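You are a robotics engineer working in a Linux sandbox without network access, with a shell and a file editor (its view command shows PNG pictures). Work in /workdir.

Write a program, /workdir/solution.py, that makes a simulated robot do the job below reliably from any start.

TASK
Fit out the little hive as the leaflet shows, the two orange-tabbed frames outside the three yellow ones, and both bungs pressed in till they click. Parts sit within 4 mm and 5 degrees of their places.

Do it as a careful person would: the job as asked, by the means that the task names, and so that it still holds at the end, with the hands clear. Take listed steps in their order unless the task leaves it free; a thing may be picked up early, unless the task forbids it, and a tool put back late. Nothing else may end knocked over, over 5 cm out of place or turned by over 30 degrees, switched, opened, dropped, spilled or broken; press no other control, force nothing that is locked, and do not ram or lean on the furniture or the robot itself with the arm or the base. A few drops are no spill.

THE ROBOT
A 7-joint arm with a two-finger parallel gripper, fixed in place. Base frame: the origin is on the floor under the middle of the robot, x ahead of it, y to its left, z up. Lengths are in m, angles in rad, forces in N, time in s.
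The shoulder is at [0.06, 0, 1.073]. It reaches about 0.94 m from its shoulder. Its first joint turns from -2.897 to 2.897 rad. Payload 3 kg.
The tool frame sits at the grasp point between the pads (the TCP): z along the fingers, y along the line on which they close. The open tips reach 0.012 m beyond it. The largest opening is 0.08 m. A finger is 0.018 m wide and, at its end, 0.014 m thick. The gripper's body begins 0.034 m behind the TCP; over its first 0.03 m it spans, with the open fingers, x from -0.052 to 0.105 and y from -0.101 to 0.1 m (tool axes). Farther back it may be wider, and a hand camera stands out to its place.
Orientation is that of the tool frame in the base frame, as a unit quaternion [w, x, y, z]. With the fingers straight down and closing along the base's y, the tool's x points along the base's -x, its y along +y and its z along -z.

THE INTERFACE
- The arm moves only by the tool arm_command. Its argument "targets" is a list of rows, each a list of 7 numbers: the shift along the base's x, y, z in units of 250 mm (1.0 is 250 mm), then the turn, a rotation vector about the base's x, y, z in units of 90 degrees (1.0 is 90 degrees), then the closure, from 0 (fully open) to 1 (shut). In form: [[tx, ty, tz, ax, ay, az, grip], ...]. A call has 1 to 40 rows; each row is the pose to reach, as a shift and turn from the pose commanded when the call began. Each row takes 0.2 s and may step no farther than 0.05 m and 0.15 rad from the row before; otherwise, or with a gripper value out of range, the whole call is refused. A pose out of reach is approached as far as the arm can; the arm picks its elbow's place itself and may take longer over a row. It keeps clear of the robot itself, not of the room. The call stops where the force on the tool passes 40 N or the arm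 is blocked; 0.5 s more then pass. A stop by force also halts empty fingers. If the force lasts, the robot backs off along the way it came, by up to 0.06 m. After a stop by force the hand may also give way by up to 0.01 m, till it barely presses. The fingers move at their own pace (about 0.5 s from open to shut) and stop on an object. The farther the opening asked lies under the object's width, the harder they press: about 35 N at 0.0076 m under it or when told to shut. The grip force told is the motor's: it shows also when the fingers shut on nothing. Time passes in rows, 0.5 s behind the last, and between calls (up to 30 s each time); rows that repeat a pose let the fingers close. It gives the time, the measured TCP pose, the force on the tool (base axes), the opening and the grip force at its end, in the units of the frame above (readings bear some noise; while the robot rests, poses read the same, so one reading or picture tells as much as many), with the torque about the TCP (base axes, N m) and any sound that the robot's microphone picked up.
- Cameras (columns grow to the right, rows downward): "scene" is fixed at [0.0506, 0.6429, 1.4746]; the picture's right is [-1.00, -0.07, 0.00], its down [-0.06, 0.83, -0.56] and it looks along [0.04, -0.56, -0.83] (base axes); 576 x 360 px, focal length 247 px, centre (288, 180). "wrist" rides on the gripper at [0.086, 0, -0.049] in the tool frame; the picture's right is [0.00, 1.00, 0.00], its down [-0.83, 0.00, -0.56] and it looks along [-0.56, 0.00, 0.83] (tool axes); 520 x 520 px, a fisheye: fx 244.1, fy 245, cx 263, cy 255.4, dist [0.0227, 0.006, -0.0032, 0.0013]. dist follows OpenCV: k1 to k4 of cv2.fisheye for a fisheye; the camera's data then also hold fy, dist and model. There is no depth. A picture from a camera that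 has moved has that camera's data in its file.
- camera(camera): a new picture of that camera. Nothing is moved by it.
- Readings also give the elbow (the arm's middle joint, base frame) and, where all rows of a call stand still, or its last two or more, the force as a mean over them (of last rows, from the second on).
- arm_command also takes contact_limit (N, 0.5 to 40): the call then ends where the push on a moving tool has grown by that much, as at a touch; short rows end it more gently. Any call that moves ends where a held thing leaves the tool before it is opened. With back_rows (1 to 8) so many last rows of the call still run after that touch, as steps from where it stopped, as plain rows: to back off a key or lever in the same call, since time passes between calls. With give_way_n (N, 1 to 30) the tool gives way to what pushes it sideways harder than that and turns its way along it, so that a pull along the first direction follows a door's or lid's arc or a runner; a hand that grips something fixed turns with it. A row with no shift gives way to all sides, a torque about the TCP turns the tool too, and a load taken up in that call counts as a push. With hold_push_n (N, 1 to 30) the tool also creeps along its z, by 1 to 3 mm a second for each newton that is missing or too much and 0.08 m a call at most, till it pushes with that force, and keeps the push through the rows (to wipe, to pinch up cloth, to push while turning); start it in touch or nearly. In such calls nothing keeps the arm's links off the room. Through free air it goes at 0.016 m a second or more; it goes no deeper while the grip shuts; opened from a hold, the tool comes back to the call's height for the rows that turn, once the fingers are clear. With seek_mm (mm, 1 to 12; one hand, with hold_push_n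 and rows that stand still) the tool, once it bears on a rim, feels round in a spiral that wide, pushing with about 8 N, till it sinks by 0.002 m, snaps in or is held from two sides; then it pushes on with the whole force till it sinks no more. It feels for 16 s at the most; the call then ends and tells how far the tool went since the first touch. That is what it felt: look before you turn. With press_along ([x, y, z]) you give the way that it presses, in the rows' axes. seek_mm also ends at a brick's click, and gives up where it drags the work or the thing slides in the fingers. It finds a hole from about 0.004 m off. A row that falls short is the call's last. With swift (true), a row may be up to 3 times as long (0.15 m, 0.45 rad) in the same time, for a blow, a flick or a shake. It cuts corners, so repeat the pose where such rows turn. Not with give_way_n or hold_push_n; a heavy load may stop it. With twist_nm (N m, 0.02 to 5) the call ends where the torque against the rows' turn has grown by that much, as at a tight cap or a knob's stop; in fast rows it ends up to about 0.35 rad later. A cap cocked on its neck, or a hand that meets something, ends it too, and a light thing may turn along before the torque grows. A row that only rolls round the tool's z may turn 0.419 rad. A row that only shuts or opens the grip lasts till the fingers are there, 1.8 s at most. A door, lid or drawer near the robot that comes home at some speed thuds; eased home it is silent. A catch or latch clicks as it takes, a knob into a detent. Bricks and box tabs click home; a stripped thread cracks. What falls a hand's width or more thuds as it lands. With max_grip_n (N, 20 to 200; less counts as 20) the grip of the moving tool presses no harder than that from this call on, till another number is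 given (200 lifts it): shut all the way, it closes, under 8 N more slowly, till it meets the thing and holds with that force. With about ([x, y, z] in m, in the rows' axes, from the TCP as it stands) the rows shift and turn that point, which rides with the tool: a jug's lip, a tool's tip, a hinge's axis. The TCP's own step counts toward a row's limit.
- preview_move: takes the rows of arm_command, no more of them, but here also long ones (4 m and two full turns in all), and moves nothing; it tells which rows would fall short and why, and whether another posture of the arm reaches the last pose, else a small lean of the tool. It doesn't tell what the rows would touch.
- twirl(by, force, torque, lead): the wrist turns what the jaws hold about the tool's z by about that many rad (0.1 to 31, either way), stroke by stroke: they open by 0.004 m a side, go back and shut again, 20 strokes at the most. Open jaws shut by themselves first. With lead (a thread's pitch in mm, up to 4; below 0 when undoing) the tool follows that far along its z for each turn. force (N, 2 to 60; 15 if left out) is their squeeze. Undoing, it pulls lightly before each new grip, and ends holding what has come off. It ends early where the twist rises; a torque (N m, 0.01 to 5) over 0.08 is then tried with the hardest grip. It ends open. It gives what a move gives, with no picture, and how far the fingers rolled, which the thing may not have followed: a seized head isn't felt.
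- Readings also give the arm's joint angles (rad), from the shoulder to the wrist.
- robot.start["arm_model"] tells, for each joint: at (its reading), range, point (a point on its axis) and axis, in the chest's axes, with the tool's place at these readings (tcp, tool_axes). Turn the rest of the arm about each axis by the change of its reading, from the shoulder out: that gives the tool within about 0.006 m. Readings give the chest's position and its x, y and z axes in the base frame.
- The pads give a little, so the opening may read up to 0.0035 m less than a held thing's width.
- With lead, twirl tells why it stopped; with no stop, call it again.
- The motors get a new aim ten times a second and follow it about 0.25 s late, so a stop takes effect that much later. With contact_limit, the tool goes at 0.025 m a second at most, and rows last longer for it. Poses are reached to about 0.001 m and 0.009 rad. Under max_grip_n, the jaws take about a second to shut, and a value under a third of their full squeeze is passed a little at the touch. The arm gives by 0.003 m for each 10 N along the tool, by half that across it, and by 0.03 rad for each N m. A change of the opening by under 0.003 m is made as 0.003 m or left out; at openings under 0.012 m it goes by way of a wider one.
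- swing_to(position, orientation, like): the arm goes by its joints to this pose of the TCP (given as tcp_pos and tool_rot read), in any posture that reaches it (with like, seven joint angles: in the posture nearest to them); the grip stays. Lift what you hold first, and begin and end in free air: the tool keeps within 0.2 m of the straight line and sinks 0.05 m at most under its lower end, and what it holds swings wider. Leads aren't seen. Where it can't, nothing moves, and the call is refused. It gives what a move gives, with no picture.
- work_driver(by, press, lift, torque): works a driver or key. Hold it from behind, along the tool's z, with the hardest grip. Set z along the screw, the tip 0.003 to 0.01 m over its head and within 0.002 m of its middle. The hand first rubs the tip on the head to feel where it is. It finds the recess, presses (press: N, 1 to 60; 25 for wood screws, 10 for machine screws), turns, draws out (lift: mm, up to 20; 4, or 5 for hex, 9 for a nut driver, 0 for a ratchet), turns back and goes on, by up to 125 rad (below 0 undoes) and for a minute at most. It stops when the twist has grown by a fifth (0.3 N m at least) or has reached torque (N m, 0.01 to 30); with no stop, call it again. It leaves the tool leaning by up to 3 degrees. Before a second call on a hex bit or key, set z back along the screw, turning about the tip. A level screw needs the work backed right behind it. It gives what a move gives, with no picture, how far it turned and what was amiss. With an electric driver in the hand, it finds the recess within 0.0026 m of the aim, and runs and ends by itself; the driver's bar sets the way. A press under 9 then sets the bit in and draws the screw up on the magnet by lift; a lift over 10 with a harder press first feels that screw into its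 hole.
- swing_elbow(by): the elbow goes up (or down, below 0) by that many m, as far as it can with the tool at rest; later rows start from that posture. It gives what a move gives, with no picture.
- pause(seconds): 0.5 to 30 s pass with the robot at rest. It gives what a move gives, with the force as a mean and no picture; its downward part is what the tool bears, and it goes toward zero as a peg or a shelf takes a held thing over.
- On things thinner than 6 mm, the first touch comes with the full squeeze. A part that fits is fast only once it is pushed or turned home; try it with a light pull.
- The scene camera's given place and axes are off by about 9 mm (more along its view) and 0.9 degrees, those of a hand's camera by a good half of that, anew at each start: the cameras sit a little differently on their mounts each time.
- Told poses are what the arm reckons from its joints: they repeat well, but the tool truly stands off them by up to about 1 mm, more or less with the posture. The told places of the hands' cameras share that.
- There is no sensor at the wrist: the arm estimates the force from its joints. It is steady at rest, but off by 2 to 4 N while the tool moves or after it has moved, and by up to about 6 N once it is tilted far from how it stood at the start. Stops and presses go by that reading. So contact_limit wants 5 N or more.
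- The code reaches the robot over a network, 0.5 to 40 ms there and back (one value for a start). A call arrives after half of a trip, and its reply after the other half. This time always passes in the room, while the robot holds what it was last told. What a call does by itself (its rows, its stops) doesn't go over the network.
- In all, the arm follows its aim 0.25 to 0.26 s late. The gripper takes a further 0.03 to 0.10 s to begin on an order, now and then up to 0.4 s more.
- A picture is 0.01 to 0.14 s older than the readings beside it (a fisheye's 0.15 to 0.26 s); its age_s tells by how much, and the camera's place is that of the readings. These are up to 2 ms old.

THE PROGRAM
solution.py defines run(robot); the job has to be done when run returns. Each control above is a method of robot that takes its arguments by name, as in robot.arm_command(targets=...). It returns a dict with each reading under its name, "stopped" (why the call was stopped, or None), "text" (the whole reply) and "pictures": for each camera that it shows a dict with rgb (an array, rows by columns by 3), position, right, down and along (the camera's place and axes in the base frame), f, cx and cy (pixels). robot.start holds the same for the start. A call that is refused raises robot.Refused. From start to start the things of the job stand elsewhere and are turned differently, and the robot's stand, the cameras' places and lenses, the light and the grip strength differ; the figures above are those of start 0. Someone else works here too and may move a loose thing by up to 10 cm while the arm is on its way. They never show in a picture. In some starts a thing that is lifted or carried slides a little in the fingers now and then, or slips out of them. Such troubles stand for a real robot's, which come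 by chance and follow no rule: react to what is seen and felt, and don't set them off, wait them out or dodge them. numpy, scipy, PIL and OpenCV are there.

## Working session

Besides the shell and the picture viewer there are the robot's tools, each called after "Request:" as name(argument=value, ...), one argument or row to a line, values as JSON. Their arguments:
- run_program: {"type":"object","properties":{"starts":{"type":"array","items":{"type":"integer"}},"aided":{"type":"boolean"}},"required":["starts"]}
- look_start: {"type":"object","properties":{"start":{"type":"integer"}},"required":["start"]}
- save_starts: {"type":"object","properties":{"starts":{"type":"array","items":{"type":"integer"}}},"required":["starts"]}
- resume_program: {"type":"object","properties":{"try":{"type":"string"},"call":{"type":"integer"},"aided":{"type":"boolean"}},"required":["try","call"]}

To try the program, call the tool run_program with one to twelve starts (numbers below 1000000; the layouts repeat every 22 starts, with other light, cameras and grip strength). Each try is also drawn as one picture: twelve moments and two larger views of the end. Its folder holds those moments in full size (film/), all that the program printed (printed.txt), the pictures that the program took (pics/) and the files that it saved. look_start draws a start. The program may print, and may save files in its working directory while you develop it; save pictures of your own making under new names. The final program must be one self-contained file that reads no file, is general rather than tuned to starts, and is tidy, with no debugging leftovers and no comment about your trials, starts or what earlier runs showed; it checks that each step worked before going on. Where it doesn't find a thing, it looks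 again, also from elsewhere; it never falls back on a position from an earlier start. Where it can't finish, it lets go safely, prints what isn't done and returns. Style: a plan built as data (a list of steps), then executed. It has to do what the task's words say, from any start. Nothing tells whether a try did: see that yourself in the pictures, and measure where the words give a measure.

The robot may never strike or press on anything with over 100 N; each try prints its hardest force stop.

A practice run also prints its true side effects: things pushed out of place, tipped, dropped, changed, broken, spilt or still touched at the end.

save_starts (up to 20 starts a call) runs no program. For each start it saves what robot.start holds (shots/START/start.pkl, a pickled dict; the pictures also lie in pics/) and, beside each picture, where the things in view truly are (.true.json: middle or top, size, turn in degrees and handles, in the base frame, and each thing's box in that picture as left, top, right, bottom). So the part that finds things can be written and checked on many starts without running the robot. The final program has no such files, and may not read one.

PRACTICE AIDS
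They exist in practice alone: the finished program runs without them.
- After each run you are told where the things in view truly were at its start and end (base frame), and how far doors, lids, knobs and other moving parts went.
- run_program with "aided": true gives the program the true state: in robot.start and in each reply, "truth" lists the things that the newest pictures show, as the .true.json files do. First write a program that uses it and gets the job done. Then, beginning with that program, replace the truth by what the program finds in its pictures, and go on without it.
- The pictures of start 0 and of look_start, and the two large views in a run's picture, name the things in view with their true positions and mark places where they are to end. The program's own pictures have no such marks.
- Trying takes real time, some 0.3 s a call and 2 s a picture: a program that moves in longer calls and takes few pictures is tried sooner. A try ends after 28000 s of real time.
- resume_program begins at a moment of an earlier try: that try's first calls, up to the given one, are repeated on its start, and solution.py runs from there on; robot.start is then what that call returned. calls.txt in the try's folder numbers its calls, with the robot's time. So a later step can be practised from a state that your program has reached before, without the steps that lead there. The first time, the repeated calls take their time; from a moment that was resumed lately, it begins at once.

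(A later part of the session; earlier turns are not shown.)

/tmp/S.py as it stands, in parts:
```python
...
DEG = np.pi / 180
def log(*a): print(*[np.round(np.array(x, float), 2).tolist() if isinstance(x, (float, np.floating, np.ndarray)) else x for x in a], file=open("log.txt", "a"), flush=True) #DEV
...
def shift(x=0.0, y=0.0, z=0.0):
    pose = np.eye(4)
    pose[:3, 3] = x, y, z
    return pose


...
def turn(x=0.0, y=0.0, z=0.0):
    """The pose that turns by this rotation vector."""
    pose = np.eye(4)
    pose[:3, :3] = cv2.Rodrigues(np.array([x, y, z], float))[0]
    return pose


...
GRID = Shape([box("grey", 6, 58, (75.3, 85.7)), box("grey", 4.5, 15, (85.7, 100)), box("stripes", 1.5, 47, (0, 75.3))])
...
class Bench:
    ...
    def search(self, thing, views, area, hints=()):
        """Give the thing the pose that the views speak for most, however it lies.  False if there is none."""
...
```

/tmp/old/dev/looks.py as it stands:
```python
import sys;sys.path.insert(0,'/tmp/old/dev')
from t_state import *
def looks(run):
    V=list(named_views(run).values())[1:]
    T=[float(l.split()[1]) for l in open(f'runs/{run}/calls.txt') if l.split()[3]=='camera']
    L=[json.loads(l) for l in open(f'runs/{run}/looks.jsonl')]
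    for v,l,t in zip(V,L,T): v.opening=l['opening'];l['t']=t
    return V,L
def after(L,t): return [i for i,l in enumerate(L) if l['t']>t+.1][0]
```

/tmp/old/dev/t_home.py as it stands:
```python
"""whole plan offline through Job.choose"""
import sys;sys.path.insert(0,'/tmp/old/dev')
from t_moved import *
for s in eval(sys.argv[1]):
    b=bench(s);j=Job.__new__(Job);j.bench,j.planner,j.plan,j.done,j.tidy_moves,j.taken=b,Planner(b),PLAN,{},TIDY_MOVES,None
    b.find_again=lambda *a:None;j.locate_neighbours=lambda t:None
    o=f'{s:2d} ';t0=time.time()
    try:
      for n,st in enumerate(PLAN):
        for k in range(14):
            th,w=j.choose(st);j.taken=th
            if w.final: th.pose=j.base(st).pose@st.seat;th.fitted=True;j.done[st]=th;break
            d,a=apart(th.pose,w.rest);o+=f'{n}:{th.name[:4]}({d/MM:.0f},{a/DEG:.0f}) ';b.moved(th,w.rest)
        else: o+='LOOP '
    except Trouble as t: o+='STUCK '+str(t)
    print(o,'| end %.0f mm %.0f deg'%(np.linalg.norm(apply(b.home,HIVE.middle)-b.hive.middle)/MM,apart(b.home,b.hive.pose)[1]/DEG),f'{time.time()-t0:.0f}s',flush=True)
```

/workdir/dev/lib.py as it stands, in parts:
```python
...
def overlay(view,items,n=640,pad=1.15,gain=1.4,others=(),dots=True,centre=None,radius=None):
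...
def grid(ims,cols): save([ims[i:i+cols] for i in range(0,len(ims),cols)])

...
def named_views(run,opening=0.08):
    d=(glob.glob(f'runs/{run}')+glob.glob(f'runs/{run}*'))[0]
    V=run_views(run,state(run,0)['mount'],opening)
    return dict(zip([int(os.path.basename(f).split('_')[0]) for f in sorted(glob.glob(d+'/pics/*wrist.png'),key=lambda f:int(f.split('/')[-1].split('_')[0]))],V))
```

```bash
cd /workdir; cat dev/lib.py; cat dev/mont.py; cat dev/t_again.py; grep -n "camera" runs/045_start125/calls.txt | sed -n '38,200p' | awk '{print $1}' | tr '\n' ' '; grep -n "left the tool" runs/045_start125/calls.txt
```

```text
import sys,glob,json,os,time
import numpy as np,cv2
from PIL import Image
os.chdir('/workdir')
src=''.join(open(f).read() for f in sorted(glob.glob('src/*.py')))
import types
S=types.ModuleType('S'); sys.modules['S']=S; open('/tmp/S.py','w').write(src); exec(compile(src,'/tmp/S.py','exec'),S.__dict__)
globals().update({k:v for k,v in S.__dict__.items() if not k.startswith('__')})
def pic(p):
    c=json.load(open(p+'.json')); c['rgb']=np.array(Image.open(p+'.png').convert('RGB')); return c
_c=pic('start0/pics/000_wrist'); 
def _told(c):
    T=shift(*c['position']); T[:3,:3]=Rotation.from_matrix(np.array([c['right'],c['down'],c['along']]).T).as_matrix(); return T
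def tool_of(r):
    q=r['tool_rot']; T=shift(*r['tcp_pos']); T[:3,:3]=Rotation.from_quat([*q[1:],q[0]]).as_matrix(); return T
def run_views(run,mount=np.zeros(6),opening=0.08):
    import pickle
    d=glob.glob(f'runs/{run}')+glob.glob(f'runs/{run}_*'); d=d[0]; s=int(d.split('start')[1])
    fs=sorted(glob.glob(d+'/pics/*wrist.png'),key=lambda f:int(f.split('/')[-1].split('_')[0])); cs=[pic(f[:-4]) for f in fs]
    st=pickle.load(open(f'shots/{s if os.path.exists(f"shots/{s}") else s%22}/start.pkl','rb'))
    M=inv(_told(st['pictures']['wrist']))@tool_of(st)
    return [View(c,_told(c)@M,opening,mount) for c in cs]
def truth(s):
    th={}
    for c in ('scene','wrist'):
        for t in json.load(open(f'shots/{s}/pics/000_{c}.true.json'))['things']: th[(t['name'],tuple(t['centre']))]=t
    return list(th.values())
def true_pose(t,shape):
    R=turn(z=t['yaw']*DEG)
    if t['tilt'] and 'gate' in t['name']: R=R@turn(x=t['tilt']*DEG)
    return shift(*t['centre'])@R@shift(*-shape.middle)
def overlay(view,items,n=640,pad=1.15,gain=1.4,others=(),dots=True,centre=None,radius=None):
    sh,T=items[0]; c=apply(T,sh.middle if centre is None else np.array(centre)*MM); rad=(sh.radius if radius is None else radius*MM)*pad
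    d=unit(c-view.eye); u=unit(np.cross(d,[0,0,1.]) if abs(d[2])<0.97 else np.cross(d,view.pose[:3,1])); v=np.cross(d,u)
    a=(np.arange(n)+.5)/n*2*rad-rad
    P=c+a[None,:,None]*u+a[:,None,None]*v
    m=view.pixels(P).astype(np.float32); im=cv2.remap(view.rgb,m[...,0],m[...,1],cv2.INTER_CUBIC)
    im=np.clip(255*(im/255.)**(1/gain),0,255).astype(np.uint8)
    L=np.linalg.norm(c-view.eye)
    for sh,T in items:
        if not dots: break
        i=visible_edges(sh,T,view,others); p=apply(T,sh.edge[i])-view.eye; p=p*(L/(p@d))[:,None]
        for x,y in zip((p@u+rad)/2/rad*n-.5,(p@v+rad)/2/rad*n-.5):
            if abs(x)<3000 and abs(y)<3000: cv2.circle(im,(int(x*16),int(y*16)),20,(255,0,0),-1,cv2.LINE_AA,4)
    return im
def save(rows,f='dev/m.png'):
    rs=[]
    for r in rows:
        if not len(r): continue
        h=max(i.shape[0] for i in r); rs.append(np.hstack([np.pad(i,((0,h-i.shape[0]),(0,4),(0,0))) for i in r]))
    w=max(r.shape[1] for r in rs)
    Image.fromarray(np.vstack([np.pad(r,((0,4),(0,w-r.shape[1]),(0,0))) for r in rs])).save(f)
def grid(ims,cols): save([ims[i:i+cols] for i in range(0,len(ims),cols)])

def refine_model(shape,T,V,sym=(0,1),others=(),show=True,free=(2,3,4),widths=(3,2,1.5,1,1),minw=6):
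    """solve for a shift of each axis-aligned plane (mm)"""
    E=[Edges(shape,T,v,others,6) for v in V]; E=[e for e in E if len(e.index)>3]
    keys={}
    def key(p,n):
        a=int(np.abs(n).argmax())
        if abs(n[a])<0.999:
            if shape.smooth.any() and abs(n[2])<0.01: return ('r',round(float(np.hypot(p[0] if abs(p[0])<.04 else abs(p[0])-.07,p[1]))*1000),1),1
            return ('s',round(float(p@n)*1000,1),round(abs(n[2]),1)),1
        c=round(p[a]*1000,2); s=int(np.sign(n[a]))
        if a in sym and c<0: return ('xyz'[a],-c,-s),1
        return ('xyz'[a],c,s),1
    rows=[]
    for e in E:
        r=[]
        for k,i in enumerate(e.index):
            p=shape.edge[i];n1,n2=shape.one[i],shape.two[i];g=e.rate[k]@T[:3,:3]
            if shape.smooth[i]: r.append([(keys.setdefault(key(p,unit(n1+n2)+[0.01,0.05,0])[0],len(keys)),g@unit(n1+n2))]);continue
            A=np.linalg.pinv(np.array([n1,n2]))
            r.append([(keys.setdefault(key(p,n)[0],len(keys)),g@A[:,j]) for j,n in enumerate((n1,n2))])
        rows.append(r)
    Js=[]
    for e,r in zip(E,rows):
        J=np.zeros((len(r),len(keys)))
        for k,x in enumerate(r):
            for j,g in x: J[k,j]+=g*0.0015
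        Js.append(np.c_[J,(e.jacobian(T)*[.02,.02,.02,.002,.002,.002])[:,list(free)]])
    a=settle(E,Js,np.zeros(Js[0].shape[1]),widths)
    W=sum((J**2).T@e.match(J@a,1)[1] for e,J in zip(E,Js))
    if show:
        print(' | '.join(f"{k[0]}{k[1]:g}{'+' if k[2]>0 else '-'} -> {k[1]+(k[2] if k[0] in 'xyz' else 1)*a[j]*1.5:.1f} ({W[j]:.0f})" for k,j in sorted(keys.items()) if W[j]>minw))
        print('pose',np.round(a[len(keys):]*np.array([1.146,1.146,1.146,2,2,2])[list(free)],2))
    return a

def state(run,n):
    import pickle
    return pickle.load(open((glob.glob(f'runs/{run}')+glob.glob(f'runs/{run}*'))[0]+f'/state{n}.pkl','rb'))
def named_views(run,opening=0.08):
    d=(glob.glob(f'runs/{run}')+glob.glob(f'runs/{run}*'))[0]
    V=run_views(run,state(run,0)['mount'],opening)
    return dict(zip([int(os.path.basename(f).split('_')[0]) for f in sorted(glob.glob(d+'/pics/*wrist.png'),key=lambda f:int(f.split('/')[-1].split('_')[0]))],V))
import sys,glob
from PIL import Image,ImageDraw
run=sys.argv[1]; fs=sorted(glob.glob(f'runs/{run}*/pics/*wrist.png'))
idx=eval(sys.argv[2]) if len(sys.argv)>2 else range(len(fs))
idx=[i for i in idx if i<len(fs)]
cols=int(sys.argv[3]) if len(sys.argv)>3 else 4
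im=Image.new('RGB',(520*cols,520*((len(idx)+cols-1)//cols)))
for i,k in enumerate(idx):
    t=Image.open(fs[k]).convert('RGB').rotate(180); ImageDraw.Draw(t).text((3,3),f'{k}:'+fs[k].split('/')[-1][:3],fill=(255,255,0))
    im.paste(t,((i%cols)*520,(i//cols)*520))
im.save('dev/m.png'); print(len(fs))
"""replay of a search from logged looks: case=(run, first look, name, n views)"""
import sys;sys.path.insert(0,'/workdir/dev')
from looks import *
TN={'hive':'hive box','orange frame':'full comb frame','yellow frame':'wax sheet frame','grid':'queen excluder grid','feeder':'green feeder','float':'cork float','gate':'entrance gate','crown board':'crown board','bung':'red bung','roof':'hive roof'}
_c={}
def case(run,first,name,n=4):
    if run not in _c: _c.clear();_c[run]=looks(run)
    V,L=_c[run];b=load(run,0)
    b.things=[Thing(a,np.array(p),f) for a,p,f in L[first]['things']]
    for t in b.things: t.pose[:3,:3]=Rotation.from_matrix(t.pose[:3,:3]).as_matrix()
    views=V[first:first+n]
    for v in views: v.set_mount(b.mount)
    tt=[t for l in L[first:first+n] for t in l['truth'] if t['name']==TN[name]]
    cand=b.named(name)
    th=max(cand,key=lambda c:min([np.linalg.norm(c.middle-t['centre']) for t in tt],default=0)) if len(cand)>1 else cand[0]
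    tt=[t for t in tt if all(np.linalg.norm(c.middle-t['centre'])>.008 for c in cand if c is not th)]
    return b,th,views,(tt[-1] if tt else None)
def replay(run,first,name,n=4):
    b,th,views,t=case(run,first,name,n);t0=time.time()
    was=th.middle
    ok=b.search(th,views,th.middle[:2]+np.array([[-.22],[.22]]))
    seen=ok and b.is_seen(th,views)
    d=np.linalg.norm(th.middle-t['centre'])/MM if t else -1
    print(run,first,name,'truth',t and (t['centre'],t['tilt']),'found',(th.middle/MM).round(),round(np.arccos(th.pose[2,2].clip(-1,1))/DEG),'seen',seen,f'd{d:.0f} {time.time()-t0:.0f}s',flush=True)
    return b,th,views,t
if __name__=='__main__':
    for a in eval(sys.argv[1]): replay(*a)
186:186 188:188 192:192 196:196 200:200 211:211 215:215 218:218 221:221 224:224 227:227 229:229 231:231 233:233 237:237 240:240 243:243 246:246 249:249 251:251 254:254 256:256 259:259 262:262 263:263 267:267 270:270 273:273 276:276 278:278 281:281 284:284 286:286 289:289 292:292 295:295 298:298 301:301 303:303 305:305 307:307 311:311 314:314 317:317 320:320 323:323 325:325 328:328 330:330 333:333 336:336 337:337 341:341 344:344 347:347 350:350 352:352 355:355 358:358 359:359 
```

```bash
cd /workdir; cat > dev/t_125.py <<'E'
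import sys;sys.path.insert(0,'/workdir/dev')
from lib import *
V=named_views('045_start125')
ks=sorted(V); print(ks)
T=shift(0.6158,0.078,0.789)@turn(z=-87*DEG)@turn(x=np.pi)@shift(*-GRID.middle)
sel=[k for k in ks if k>195][:28]
grid([overlay(V[k],[(GRID,T)],n=300,pad=1.3,dots=False) for k in sel],7); print(sel)
E
OMP_NUM_THREADS=1 python3 dev/t_125.py
```

```text
[0, 4, 7, 11, 14, 18, 21, 24, 27, 30, 34, 43, 54, 58, 68, 78, 83, 93, 103, 108, 117, 127, 132, 141, 148, 156, 166, 170, 183, 187, 191, 195, 199, 201, 203, 206, 210, 213, 216, 219, 223, 227, 231, 243, 248, 251, 254, 257, 261, 263, 265, 267, 271, 275, 278, 281, 284, 286, 289, 291, 295, 299, 300, 304, 307, 310, 313, 316, 319, 323, 325, 328, 331, 334, 337, 341, 343, 345, 347, 351, 354, 357, 361, 364, 366, 369, 371, 374, 378, 379, 383, 386, 389, 392, 395, 398, 402, 403]
[199, 201, 203, 206, 210, 213, 216, 219, 223, 227, 231, 243, 248, 251, 254, 257, 261, 263, 265, 267, 271, 275, 278, 281, 284, 286, 289, 291]
```

View /workdir/dev/m.png

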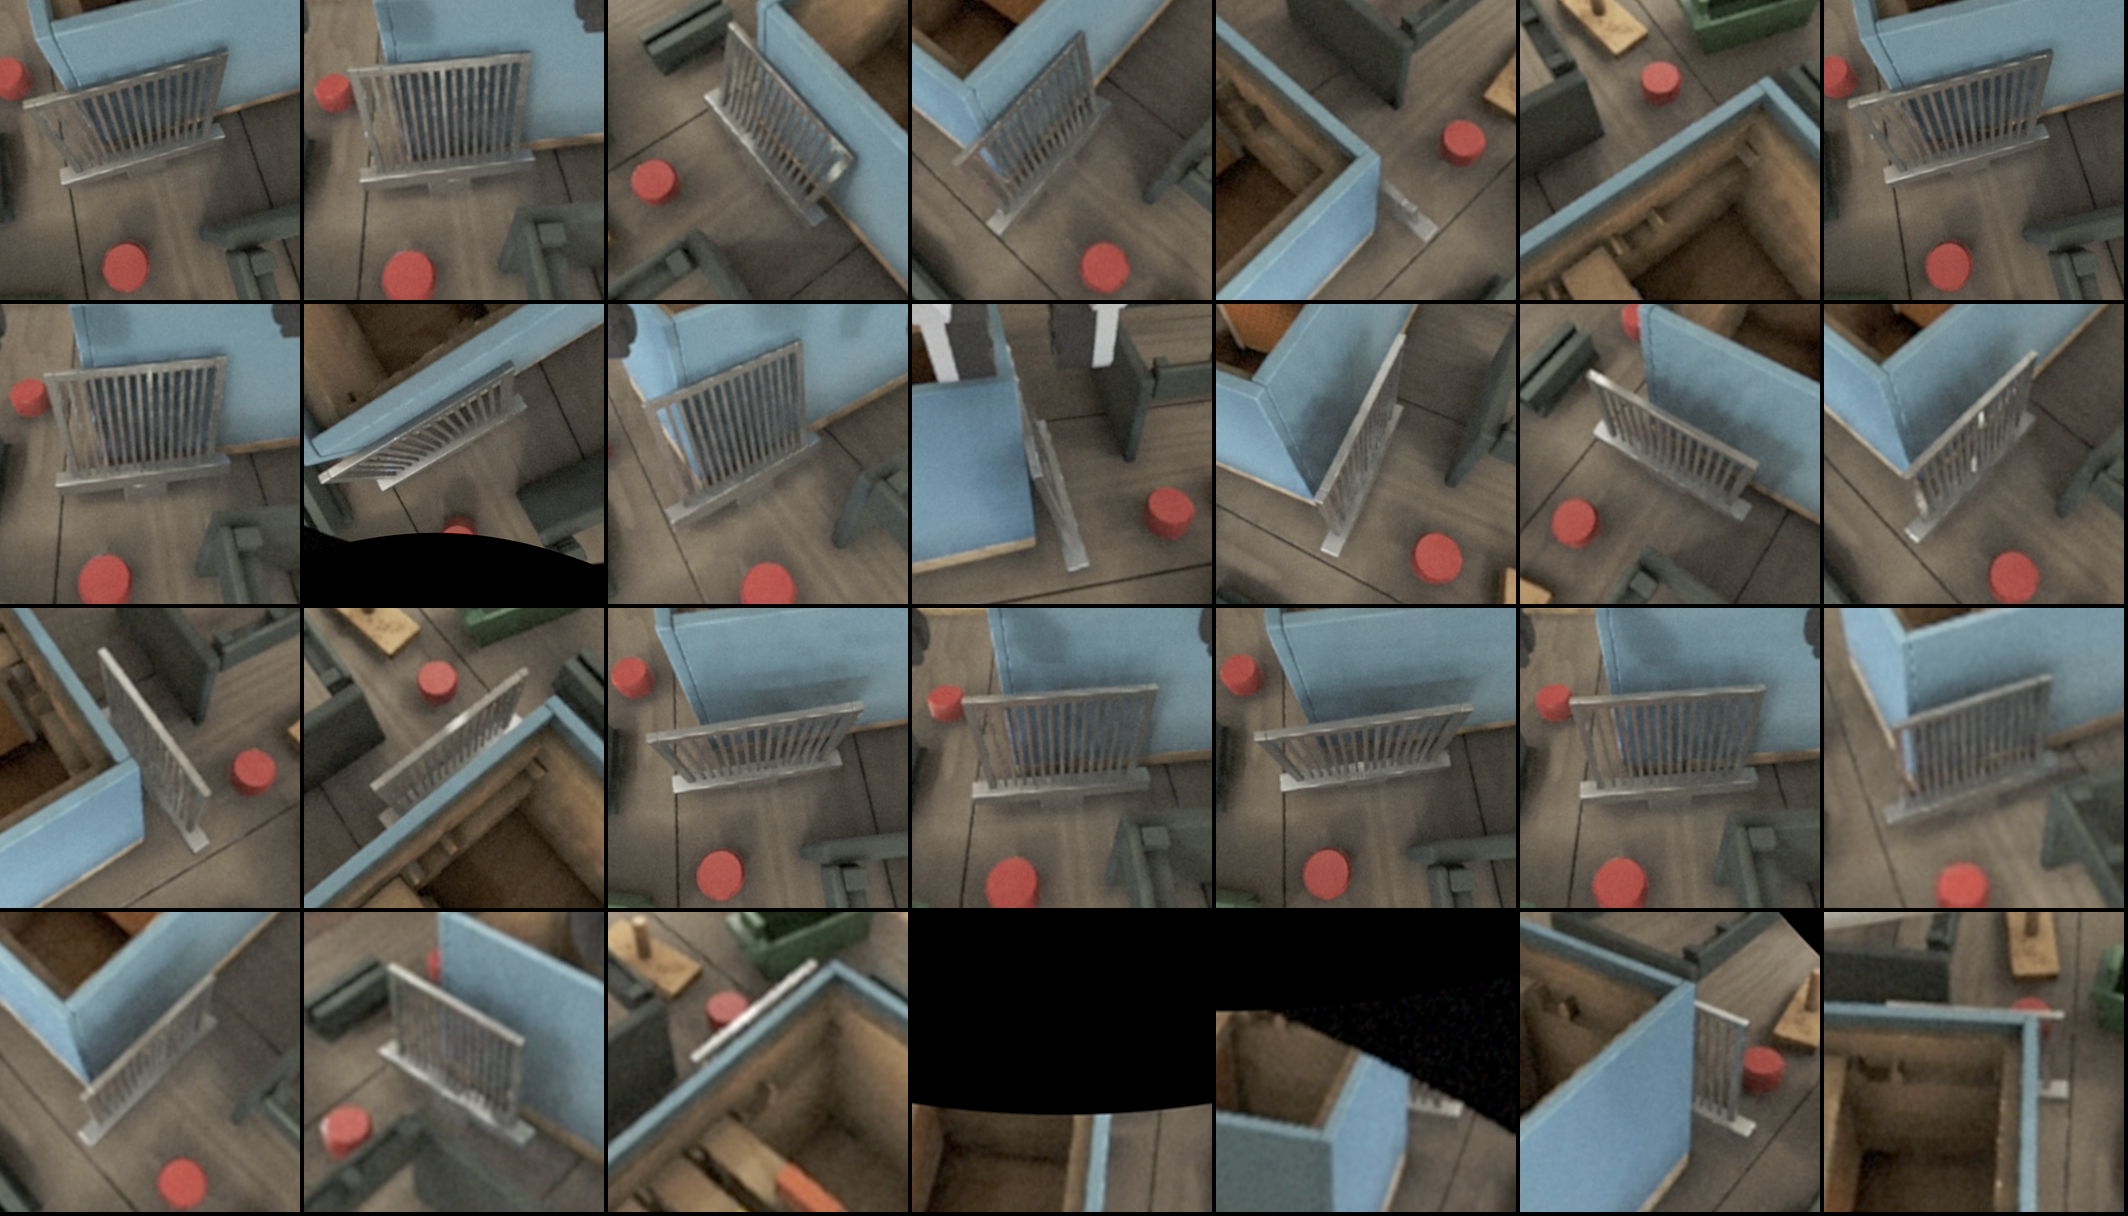

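```bash
cd /workdir; grep -H -B1 "   seen" runs/0[34]*/log.txt | grep -v '^--' | python3 -c "
import sys,re
L=sys.stdin.read().splitlines()
prev=''
for l in L:
    if '   seen' in l:
        m=re.search(r'runs/(\S+)/log.txt.*seen (.+?) ([\d.]+) ([\d.]+) (\[.*\]) ([\d.]+)',l)
        if not m: continue
        e,c=float(m[3]),float(m[4])
        ok=e>0.45 and c>0.3 or e>0.62 and c>0.1
        s=re.search(r'search .+? \[([-\d.]+)',prev)
        if not ok or m[2]=='grid': print(m[1],m[2],e,c,m[5],m[6],'OK' if ok else '--',s and s[1])
    prev=l
"
```

```text
035_start76 grid 0.64 0.7 [705.08, 0.56, 793.21] 0.0 OK 292.13
042_start95 gate 0.45 0.11 [748.6, 273.53, 808.12] 82.98 -- 16.66
042_start95 gate 0.27 0.31 [707.4, 301.89, 883.04] 87.35 -- 8.2
042_start95 gate 0.36 0.2 [996.01, 330.24, 774.25] 62.01 -- 36.45
042_start95 gate 0.3 0.0 [498.33, 156.17, 754.7] 13.03 -- 4.39
044_start120 grid 0.68 0.64 [702.23, 0.43, 793.59] 0.0 OK 351.5
044_start120 gate 0.52 0.22 [261.84, -24.62, 752.49] 52.03 -- 57.4
044_start120 gate 0.37 0.16 [302.02, -17.03, 776.93] 66.47 -- 124.55
044_start120 gate 0.44 0.08 [901.19, 361.25, 759.89] 116.05 -- 52.06
044_start120 gate 0.41 0.03 [911.09, 242.38, 771.4] 87.41 -- 51.22
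045_start125 grid 0.56 0.34 [612.02, 89.01, 788.18] 168.45 OK 278.37
045_start125 grid 0.53 0.32 [612.05, 89.28, 789.08] 167.42 OK 75.72
045_start125 grid 0.54 0.19 [615.86, 77.85, 789.15] 179.78 -- 202.72
045_start125 grid 0.53 0.17 [615.86, 77.91, 789.08] 179.78 -- 232.75
045_start125 grid 0.42 0.19 [895.19, 337.8, 771.66] 146.88 -- 70.74
045_start125 grid 0.54 0.14 [615.72, 78.0, 789.02] 179.97 -- 182.91
045_start125 grid 0.52 0.19 [615.81, 77.98, 788.77] 179.5 -- 208.4
045_start125 grid 0.52 0.18 [615.68, 78.12, 788.37] 179.46 -- 215.86
045_start125 grid 0.42 0.19 [895.39, 337.91, 772.19] 146.27 -- 91.31
045_start125 grid 0.53 0.22 [893.3, 334.9, 787.04] 150.75 -- 119.69
045_start131 grid 0.65 0.6 [653.81, 52.37, 794.04] 0.0 OK 322.46
```

```bash
cd /workdir; cat src/g_planner.py
```

```text
# ---------------------------------------------------------------- choosing grips and spots

STEEPEST = 62 * DEG
WRIST_RADIUS = 85 * MM
RISES = np.array([0, 7, 16, 30, 50, 80, 120]) * MM
MARGINS = np.array([8, 5, 3, 1.8, 1]) * MM


@dataclass
class Way:
    """How a thing gets to a goal: the grip, the opening to take it with, and its pose when it is let go.

    rest: its pose after that, if it isn't put in its seat.  drag: it stays on the table.
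    """
    grip: Grip
    opening: float
    goal: np.ndarray
    cost: float
    rest: np.ndarray = None
    drag: bool = False

    @property
    def final(self):
        return self.rest is None


def lean_of(tool):
    return np.arccos(np.clip(-tool[2, 2], -1, 1))


class Planner:
    """Works out, on the models alone, what the hand can do."""

    def __init__(self, bench, failures=()):
        self.bench, self.reach = bench, bench.arm.reach
        self.failures = list(failures)

    def possible(self, pose, grips):
        """The grips on a thing in that pose that come from above and keep the hand off the table."""
        rows = pose[2] @ np.array([grip.pose for grip in grips]).reshape(-1, 4, 4)
        ups = np.c_[rows[:, 0], -np.abs(rows[:, 1]), rows[:, 2]]
        fingers = (ups @ FINGER.corners.T).min(1) + ups[:, 1] * [grip.width / 2 + 3 * MM for grip in grips]
        lowest = rows[:, 3] + np.minimum(fingers, (rows[:, :3] @ PALM.corners.T).min(1))
        return list(itertools.compress(grips, (ups[:, 2] < -np.cos(STEEPEST)) & (lowest > self.bench.table + 0.8 * MM)))

    def reachable(self, thing, pairs):
        """For each (pose, grip), whether the arm gets there, and straight up from there till all is clear."""
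        level = self.bench.level(thing)
        tools = [raised(pose @ grip.pose, rise) for pose, grip in pairs
                 for rise in (0, max(level - apply(pose, thing.shape.corners)[:, 2].min(), 50 * MM))]
        if not tools:
            return []
        joints, reached = self.reach.solve(tools)
        wrists = self.reach.wrists(joints)
        for shape, pose in self.bench.others(thing):
            reached &= shape.distance(apply(inv(pose), wrists)) > WRIST_RADIUS
        return (reached & (wrists[:, 2] > self.bench.table + WRIST_RADIUS)).reshape(-1, 2).all(1)

    def within_reach(self, thing, pose, grips):
        grips = self.possible(pose, grips)
        return list(itertools.compress(grips, self.reachable(thing, [(pose, grip) for grip in grips])))

    def opening(self, thing, pose, grip, margins=MARGINS):
        """The widest opening with which the hand gets straight down to the grip; None too if it has failed twice there."""
        path = [raised(pose @ grip.pose, rise) for rise in RISES]
        if sum(np.less(apart(path[0], failure), (8 * MM, 12 * DEG)).all() for failure in self.failures) > 1:
            return None
        own = [(thing.shape, pose)]
        if any(self.bench.room([(PALM, tool)], thing) < 2 * MM or clearance([(PALM, tool)], own) < MM for tool in path):
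            return None
        for margin in margins:
            opening = min(grip.width + 2 * margin, 0.08)
            fingers = [finger for tool in path for finger in hand_parts(tool, opening)[1:]]
            if self.bench.room(fingers, thing) > margin / 3 - 0.9 * MM and clearance(fingers, own) > -0.1 * MM:
                return opening
        return None

    def best(self, thing, start, goals, grips, spare=0.25, most_spin=7.0):
        """The best way from the start to one of the goals, each given as (pose, cost); None if there is none."""
        grips = self.within_reach(thing, start, grips)
        options = sorted(((grip.cost + cost + lean_of(start @ grip.pose) ** 2 + 3 * lean_of(goal @ grip.pose) ** 2, goal, grip)
                          for goal, cost in goals for grip in self.possible(goal, grips)), key=lambda option: option[0])
        best, openings = None, {}
        for first in range(0, len(options), 60):
            batch = options[first:first + 60]
            for cost, goal, grip in itertools.compress(batch, self.reachable(thing, [option[1:] for option in batch])):
                if best and best.cost < cost + spare:
                    return best
                if grip not in openings:
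                    openings[grip] = self.opening(thing, start, grip)
                if openings[grip] and self.opening(thing, goal, grip, MARGINS[-1:]):
                    spin = np.ptp(self.reach.solve([start @ grip.pose, goal @ grip.pose])[0][:, 6])
                    cramped = max(0.0, 8 * MM - self.bench.room([(PALM, start @ grip.pose)], thing))
                    cost += 0.03 * spin + 0.04 * (2 * MARGINS[0] + grip.width - openings[grip] + 2 * cramped) / MM
                    if spin < most_spin and (not best or cost < best.cost):
                        best = Way(grip, openings[grip], goal, cost)
        return best

    def usable(self, thing, poses, grips, most=None):
        """The grips with which the hand can hold the thing in one of these poses."""
        pairs = [(pose, grip) for pose in poses for grip in self.possible(pose, grips)]
        found = []
        for pose, grip in itertools.compress(pairs, self.reachable(thing, pairs)):
            if grip not in found and self.opening(thing, pose, grip, MARGINS[-1:]):
                found.append(grip)
                if len(found) == most:
                    break
        return found

    def seats(self, step, base):
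        """The poses in which the step's part may be let go, each with a cost."""
        return [(raised(base @ step.seat @ turn(x=step.slant) @ twin, fall), fall / 0.02)
                for twin in KINDS[step.part].twins for fall in np.arange(step.fall, -MM, -2.5 * MM)]

    def upright(self, step, grips):
        """The grips with which the step's part can be put in without the hand leaning too far."""
        return [grip for grip in grips if grip.square and lean_of(step.seat @ grip.pose) < step.lean]

    def next_move(self, thing, step):
        """The way to the thing's seat, or else to a spot from which it can be taken anew.

        Only if the usual grips won't do, any grip is tried, with all that the step allows at need.
        """
        return (self.first_move(thing, step, thing.kind.grips, 1)
                or self.first_move(thing, replace(step, **step.at_need), thing.kind.all_grips, 3))

    def first_move(self, thing, step, grips, most):
        """The first move of a plan that sets the thing down as seldom as it can, and `most` times at the most."""
        seats = self.seats(step, self.bench.named(step.base)[0].pose)
        way = self.best(thing, thing.pose, seats, self.upright(step, grips))
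        if way:
            return way
        now = self.usable(thing, [thing.pose], grips)
        then = self.usable(thing, [seat for seat, _ in seats], self.upright(step, grips), 250)
        for _ in range(most if now else 0):
            landings = self.landings(thing, then)
            way = self.halfway(thing, landings, now, then)
            if way:
                return way
            then = list({grip: None for _, tilted, _ in landings for grip in self.possible(tilted, grips)
                         if grip.square and grip not in now})
        return None

    def landings(self, thing, grips):
        """The ways to set the thing down on the table after which one of these grips can take it."""
        table = self.bench.table
        return [(raised(rest, table), raised(tilted, table), cost) for rest, tilted, cost in thing.kind.landings
                if self.possible(raised(rest, table), grips)]

    def halfway(self, thing, landings, now, then):
        """The way to a free spot where the thing is put with one of the first grips and taken with one of the second."""
        options = []
        for rest, tilted, cost in landings:
            put, take = (self.likeliest(pose, self.possible(pose, grips)) for pose, grips in ((tilted, now), (rest, then)))
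            if put:
                hardship = sum(grip.cost + lean_of(pose @ grip.pose) ** 2 for pose, grip in ((tilted, put[0]), (rest, take[0])))
                options.append((cost + hardship, cost, rest, tilted, put, take))
        for _, extra, rest, tilted, put, take in sorted(options, key=lambda option: option[0])[:5]:
            ways = []
            for cost, spot in self.spots(thing, rest, 2500 if thing.big else 1000):
                free = [grip for grip in take if self.bench.room([(PALM, spot @ grip.pose)], thing) > 8 * MM]
                onward = free and self.best(thing, spot, [(spot, 0)], free)
                way = onward and self.to_spot(thing, spot @ inv(rest) @ tilted, put)
                if way:
                    ways.append(replace(way, rest=spot, cost=way.cost + extra + cost + onward.cost))
                    if len(ways) == 8:
                        break
            if ways:
                return min(ways, key=lambda way: way.cost)
        return None

    def likeliest(self, pose, grips):
        return sorted(grips, key=lambda grip: grip.cost + lean_of(pose @ grip.pose) ** 2)[:16]

    def slides(self, thing, spot):
        """Whether nothing is in the thing's path along the table to that spot."""
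        whole = self.bench.whole(thing)
        least = min(self.bench.room([(thing.shape, thing.pose)], *whole) - MM, 4 * MM)
        return self.bench.room([(thing.shape, pose) for pose in poses_between(thing.pose, spot, 9)], *whole) > least

    def dragging(self, thing, spot, grips):
        """The way to drag the thing to a spot."""
        whole = self.bench.whole(thing)
        planner = self.supposing({part: raised(part.pose, -1) for part in whole if part is not thing})
        way = planner.best(thing, thing.pose, [(spot, 0)], grips, most_spin=2.8) if self.slides(thing, spot) else None
        if way and self.bench.room([(PALM, pose @ way.grip.pose) for pose in poses_between(thing.pose, spot, 9)],
                                   *whole) > 2 * MM:
            return replace(way, rest=spot, drag=True)
        return None

    def to_spot(self, thing, spot, grips):
        """The way to a spot on the table.  Big things that stand on it are dragged."""
        if thing.big and abs(apply(thing.pose - spot, thing.shape.corners)[:, 2]).max() < 6 * MM:
            return self.dragging(thing, spot, grips)
        return self.best(thing, thing.pose, [(spot, 0)], [grip for grip in grips if grip.square])

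    def spots(self, thing, rest, most=2500):
        """Poses in this rest, each with a cost: first the nearest with room around them, well in from the bench's edge."""
        bench, big = self.bench, thing.big
        others = bench.others(*bench.whole(thing)) + ([] if big else [(HIVE, bench.home)])
        grid = np.stack(np.meshgrid(*[np.arange(low, high, 0.02) for low, high in WORK_AREA.T], [0.0]), -1).reshape(-1, 3)
        grid = grid[self.reach.radius(grid) > 0.42]
        taken = cKDTree(np.vstack([apply(pose, shape.face)[::3, :2] for shape, pose in others]))
        free, way = taken.query(grid[:, :2])[0], np.linalg.norm((grid - thing.middle)[:, :2], axis=1)
        far = np.maximum(self.reach.radius(grid) - 0.7, 0)
        costs = 5 * way + 3 * far if big else way + 3 * far - 6 * np.minimum(free, 0.15) + 12 * bench.brink(grid)
        yaws = np.array([0, 15, -15, 30, -30, 50, -50, 70, -70, 90, -90] if big else range(-180, 180, 30)) * DEG
        order = [(cost + abs(yaw) * (0.6 if big else 0.03), k, yaw)
                 for k, cost in enumerate(costs) if free[k] > 0.045 and (way[k] < 0.25 or not big) for yaw in yaws]
        for cost, k, yaw in sorted(order):
            spot = shift(*grid[k]) @ turn(z=heading(thing.pose) + yaw) @ rest
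            if bench.overhang(thing.shape, spot) < 10 * MM and clearance([(thing.shape, spot)], others) > 10 * MM:
                yield cost, spot
                most -= 1
                if not most:
                    return

    def presses(self, thing):
        """The ways in which the shut fingers can bear on the thing's top, each with the top's normal there."""
        shape, points = thing.shape, apply(thing.pose, thing.shape.face)
        highest = np.array([points[near, 2].max() for near in cKDTree(points[:, :2]).query_ball_point(points[:, :2], 14 * MM)])
        normals = shape.normal @ thing.pose[:3, :3].T
        on_top = (points[:, 2] > highest - (4.5 if thing.big else 1.5) * MM) & (normals[:, 2] > 0.3)
        tops, normals = np.c_[points[:, :2], highest][on_top], normals[on_top]
        cells = np.unique(np.round(tops[:, :2] / (15 * MM)), axis=0, return_inverse=True)[1].ravel()
        picked = cKDTree(tops).query([tops[cells == cell].mean(0) for cell in set(cells)])[1]
        hands = [grounded(FINGER, turn(z=yaw * DEG) @ turn(y=lean * DEG) @ DOWN @ shift(z=-FINGER.high[2]), 2 * MM)
                 for yaw in range(0, 360, 20) for lean in (0, -20, 20, -40, 40, -55)]
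        back, costs = inv(thing.pose), np.linalg.norm((tops - thing.middle)[:, :2], axis=1) / shape.radius
        presses = {Grip(back @ shift(*tops[k]) @ hand, 0.0, costs[k], square=False): normals[k] for k in picked for hand in hands}
        return {grip: presses[grip] for grip in self.within_reach(thing, thing.pose, list(presses))}

    def coaxing(self, thing):
        """For want of a grip: the way to draw the thing toward more room and into reach, with the fingers pressed on it.

        It follows them best where they draw up a slope.
        """
        bench, shape = self.bench, thing.shape
        if bench.over_table([(shape, thing.pose)]) > 20 * MM:
            return None
        tall = np.vstack([apply(pose, other.face) for other, pose in bench.others(thing)])
        tall = cKDTree(tall[tall[:, 2] > bench.table + 40 * MM, :2])

        def merit(pose):
            corners = apply(pose, shape.corners)
            room = np.minimum(tall.query(corners[:, :2])[0], 0.1).mean()
            return room - 0.5 * max(abs(self.reach.radius(corners.mean(0)) - 0.6) - 0.1, 0)

        overhang = max(bench.overhang(shape, thing.pose), 10 * MM)
        spots = [shift(far * np.cos(angle), far * np.sin(angle)) @ thing.pose
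                 for far in (0.025, 0.045, 0.07) for angle in np.arange(18) * 20 * DEG]
        spots = [spot for spot in spots if bench.overhang(shape, spot) < overhang and self.slides(thing, spot)]
        presses = self.presses(thing)
        for slope, spot in itertools.product((-0.15, 1.0), sorted(spots, key=merit, reverse=True)[:6]):
            along = unit((spot - thing.pose)[:3, 3])
            way = self.dragging(thing, spot, [grip for grip, normal in presses.items() if normal @ along < slope])
            if way:
                return way
        return None

    def way_out(self, thing, grip):
        """The shifts, one after the other, with which the held thing leaves its place: none if straight up will do."""
        def ease(way):
            path = [shift(*(way * far)) @ thing.pose for far in RISES[1:]]
            return min(self.room_along(thing, grip, path), 0) + 4 * MM * way[2]
        axes = [axis * np.sign(axis[2]) for axis in thing.pose[:3, :3].T if 0.5 < abs(axis[2]) < 0.99]
        best = max(axes, key=ease, default=None)
        if axes and ease(best) > ease(np.array([0, 0, 1.0])):
            return [shift(*(best * 70 * MM))]
        return self.way_in(thing, grip) if not thing.big and self.bench.brink(thing.middle[None])[0] > BORDER / 2 else []

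    def way_in(self, thing, grip):
        """The shifts that get a thing in from the bench's edge as it rises, over low things; none if there is no room."""
        def gain(option):
            lift, way = option
            before, after = self.bench.brink(np.array([thing.middle, thing.middle + way]))
            return before - after - 0.2 * np.linalg.norm(way) - 0.3 * lift
        options = [(lift, np.array([far * np.cos(angle), far * np.sin(angle), rise])) for lift in (0, 0.035)
                   for far in (0.03, 0.06, 0.09) for angle in np.arange(12) * 30 * DEG for rise in (0.03, 0.06)]
        for lift, way in sorted((option for option in options if gain(option) > 5 * MM), key=gain, reverse=True):
            start = raised(thing.pose, lift)
            end = shift(*way) @ start
            path = poses_between(start, end, 9)[1:] + [raised(end, rise) for rise in RISES[1:]]
            if self.room_along(thing, grip, path) > 6 * MM and self.reachable(thing, [(end, grip)])[0]:
                return [shift(z=lift), shift(*way)] if lift else [shift(*way)]
        return []

    def room_along(self, thing, grip, path):
        """The clearance of the thing in these poses, and of the hand that holds it, to the other things."""
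        hands = [part for pose in path for part in hand_parts(pose @ grip.pose, grip.width)]
        return self.bench.room([(thing.shape, pose) for pose in path] + hands, thing)

    def supposing(self, poses):
        """A planner for the bench with some things at other poses."""
        bench = copy.copy(self.bench)
        bench.things = [Thing(thing.name, poses[thing]) if thing in poses else thing for thing in bench.things]
        return Planner(bench, self.failures)

    def with_hive(self, pose):
        """The poses of the hive and of all its parts, if it stood there."""
        hive = self.bench.hive
        return {thing: pose @ inv(hive.pose) @ thing.pose for thing in self.bench.whole(hive)}

    def hinders(self, hive, step, todo):
        """Whether the hive, at that pose, has the step's seat out of reach or is in the way of taking its part."""
        bench = self.bench
        poses = self.with_hive(hive)
        for earlier in todo[:todo.index(step) + 1]:
            thing = next((thing for thing in bench.named(earlier.part) if thing not in poses), None)
            base = next((poses[base] for base in bench.named(earlier.base) if base in poses), None)
            if thing is None or base is None:
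                return False
            if earlier is not step:
                poses[thing] = base @ earlier.seat
        planner, grips = self.supposing(poses), thing.kind.grips
        sources = [thing.pose] + [raised(rest, bench.table) for rest in thing.kind.stowed or thing.kind.rests[:2]]
        brought = [grip for pose in sources for grip in self.possible(pose, self.upright(step, grips))]
        if not planner.usable(thing, [seat for seat, _ in self.seats(step, base)], list(dict.fromkeys(brought)), 1):
            return True
        without = self.supposing({key: raised(pose, -1) for key, pose in poses.items()})
        return not planner.usable(thing, [thing.pose], grips, 1) and bool(without.usable(thing, [thing.pose], grips, 1))

    def hive_drag(self, spot):
        """An open hive is dragged by its wall; a covered one by the crown board's knob, which can't turn it."""
        hive = self.bench.hive
        if not any(board.fitted for board in self.bench.named("crown board")):
            return self.dragging(hive, spot, hive.kind.grips)
        return self.dragging(hive, spot, KNOB_GRIPS) if apart(hive.pose, spot)[1] < 6 * DEG else None

    def hive_move(self, urgent, todo):
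        """If the hive hinders an urgent step, the least drag that cures it: best for all steps still to do."""
        hive, ways = self.bench.hive, []
        hindered = [step for step in urgent if self.hinders(hive.pose, step, todo)]
        if not hindered:
            return None
        for _, spot in self.spots(hive, raised(hive.kind.rests[0], self.bench.table)):
            way = self.hive_drag(spot)
            if way and not any(self.hinders(spot, step, todo) for step in dict.fromkeys(hindered + urgent)):
                ways.append((sum(self.hinders(spot, step, todo) for step in todo), way))
                if ways[-1][0] == 0 or len(ways) == 12:
                    break
        return min(ways, key=lambda pair: pair[0], default=(0, None))[1]

    def homeward(self, todo):
        """If the hive stands far from where it was found: the next thing to move to get it back, and the way.

        Parts that it would hem in there are set aside first.
        """
        bench, hive, home = self.bench, self.bench.hive, self.bench.home
        if hive.kind.same(hive.pose, home, 44 * MM, 25 * DEG):
            return None
        for spot in poses_between(home, hive.pose, 7):
            if hive.kind.same(spot, home, 38 * MM, 20 * DEG) and not any(self.hinders(spot, step, todo) for step in todo):
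                way = self.hive_drag(spot)
                if way:
                    return hive, way
        at_home = self.supposing(self.with_hive(home))
        for thing in [thing for step in todo for thing in bench.named(step.part) if not thing.fitted]:
            grips = thing.kind.grips
            if not at_home.usable(thing, [thing.pose], grips, 1):
                way = self.halfway(thing, self.landings(thing, grips), self.usable(thing, [thing.pose], grips), grips)
                if way:
                    return thing, way
        return None
```

```bash
cd /workdir; cat dev/looks.py | head -40; cat dev/t_home.py; grep -n "def load" -A25 dev/*.py | head -60
```

```text
import sys;sys.path.insert(0,'/workdir/dev')
from t_state import *
def looks(run):
    V=list(named_views(run).values())[1:]
    T=[float(l.split()[1]) for l in open(f'runs/{run}/calls.txt') if l.split()[3]=='camera']
    L=[json.loads(l) for l in open(f'runs/{run}/looks.jsonl')]
    for v,l,t in zip(V,L,T): v.opening=l['opening'];l['t']=t
    return V,L
def after(L,t): return [i for i,l in enumerate(L) if l['t']>t+.1][0]
"""whole plan offline through Job.choose"""
import sys;sys.path.insert(0,'/workdir/dev')
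from t_moved import *
for s in eval(sys.argv[1]):
    b=bench(s);j=Job.__new__(Job);j.bench,j.planner,j.plan,j.done,j.tidy_moves,j.taken=b,Planner(b),PLAN,{},TIDY_MOVES,None
    b.find_again=lambda *a:None;j.locate_neighbours=lambda t:None
    o=f'{s:2d} ';t0=time.time()
    try:
      for n,st in enumerate(PLAN):
        for k in range(14):
            th,w=j.choose(st);j.taken=th
            if w.final: th.pose=j.base(st).pose@st.seat;th.fitted=True;j.done[st]=th;break
            d,a=apart(th.pose,w.rest);o+=f'{n}:{th.name[:4]}({d/MM:.0f},{a/DEG:.0f}) ';b.moved(th,w.rest)
        else: o+='LOOP '
    except Trouble as t: o+='STUCK '+str(t)
    print(o,'| end %.0f mm %.0f deg'%(np.linalg.norm(apply(b.home,HIVE.middle)-b.hive.middle)/MM,apart(b.home,b.hive.pose)[1]/DEG),f'{time.time()-t0:.0f}s',flush=True)
dev/geo.py:3:def load(p):
dev/geo.py-4-    c=json.load(open(p+'.json')); c={k:(np.array(v) if isinstance(v,list) else v) for k,v in c.items()}
dev/geo.py-5-    c['rgb']=np.array(Image.open(p+'.png').convert('RGB')); return c
dev/geo.py-6-def Rm(c):
dev/geo.py-7-    R=np.array([c['right'],c['down'],c['along']]); u,s,vt=np.linalg.svd(R); return u@vt
dev/geo.py-8-def proj(c,P):
dev/geo.py-9-    P=np.asarray(P,float); q=(P-c['position'])@Rm(c).T
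dev/geo.py-10-    if c.get('model')=='fisheye':
dev/geo.py-11-        r=np.hypot(q[...,0],q[...,1])+1e-12; th=np.arctan2(r,q[...,2]); k=c['dist']; t2=th*th
dev/geo.py-12-        d=th*(1+t2*(k[0]+t2*(k[1]+t2*(k[2]+t2*k[3]))))/r
dev/geo.py-13-        return np.stack([c['f']*d*q[...,0]+c['cx'],c['fy']*d*q[...,1]+c['cy']],-1)
dev/geo.py-14-    return np.stack([c['f']*q[...,0]/q[...,2]+c['cx'],c['f']*q[...,1]/q[...,2]+c['cy']],-1)
dev/geo.py-15-def ray(c,uv):
dev/geo.py-16-    uv=np.asarray(uv,float); x=(uv[...,0]-c['cx'])/c['f']; y=(uv[...,1]-c['cy'])/c.get('fy',c['f'])
dev/geo.py-17-    if c.get('model')=='fisheye':
dev/geo.py-18-        rd=np.hypot(x,y)+1e-12; th=rd.copy(); k=c['dist']
dev/geo.py-19-        for _ in range(10):
dev/geo.py-20-            t2=th*th; th=rd/(1+t2*(k[0]+t2*(k[1]+t2*(k[2]+t2*k[3]))))
dev/geo.py-21-        d=np.stack([np.sin(th)*x/rd,np.sin(th)*y/rd,np.cos(th)],-1)
dev/geo.py-22-    else:
dev/geo.py-23-        d=np.stack([x,y,np.ones_like(x)],-1); d/=np.linalg.norm(d,axis=-1,keepdims=True)
dev/geo.py-24-    return d@Rm(c)
dev/geo.py-25-def onz(c,uv,z):
dev/geo.py-26-    d=ray(c,uv); return c['position']+d*((z-c['position'][2])/d[...,2])[...,None]
dev/geo.py-27-def tri(obs):
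dev/geo.py-28-    A=np.zeros((3,3));b=np.zeros(3)
--
dev/t_state.py:3:def load(run,n):
dev/t_state.py-4-    st=state(run,n)
dev/t_state.py-5-    class A: pass
dev/t_state.py-6-    a=A();a.reach=Reach.__new__(Reach);a.reach.__dict__.update(st['reach'])
dev/t_state.py-7-    b=Bench(a);b.things=[Thing(*t) for t in st['things']];b.mount,b.table,b.table_rgb,b.ground=st['mount'],st['table'],st['rgb'],st['ground']
dev/t_state.py-8-    return b
dev/t_state.py-9-if __name__=='__main__':
dev/t_state.py-10-  for s in eval(sys.argv[2]):
dev/t_state.py-11-    b=load(f'{sys.argv[1]}_start{s}/'[:-1],0) if 0 else load(f'{sys.argv[1]}_start{s}',0);report(b,s%22)
```

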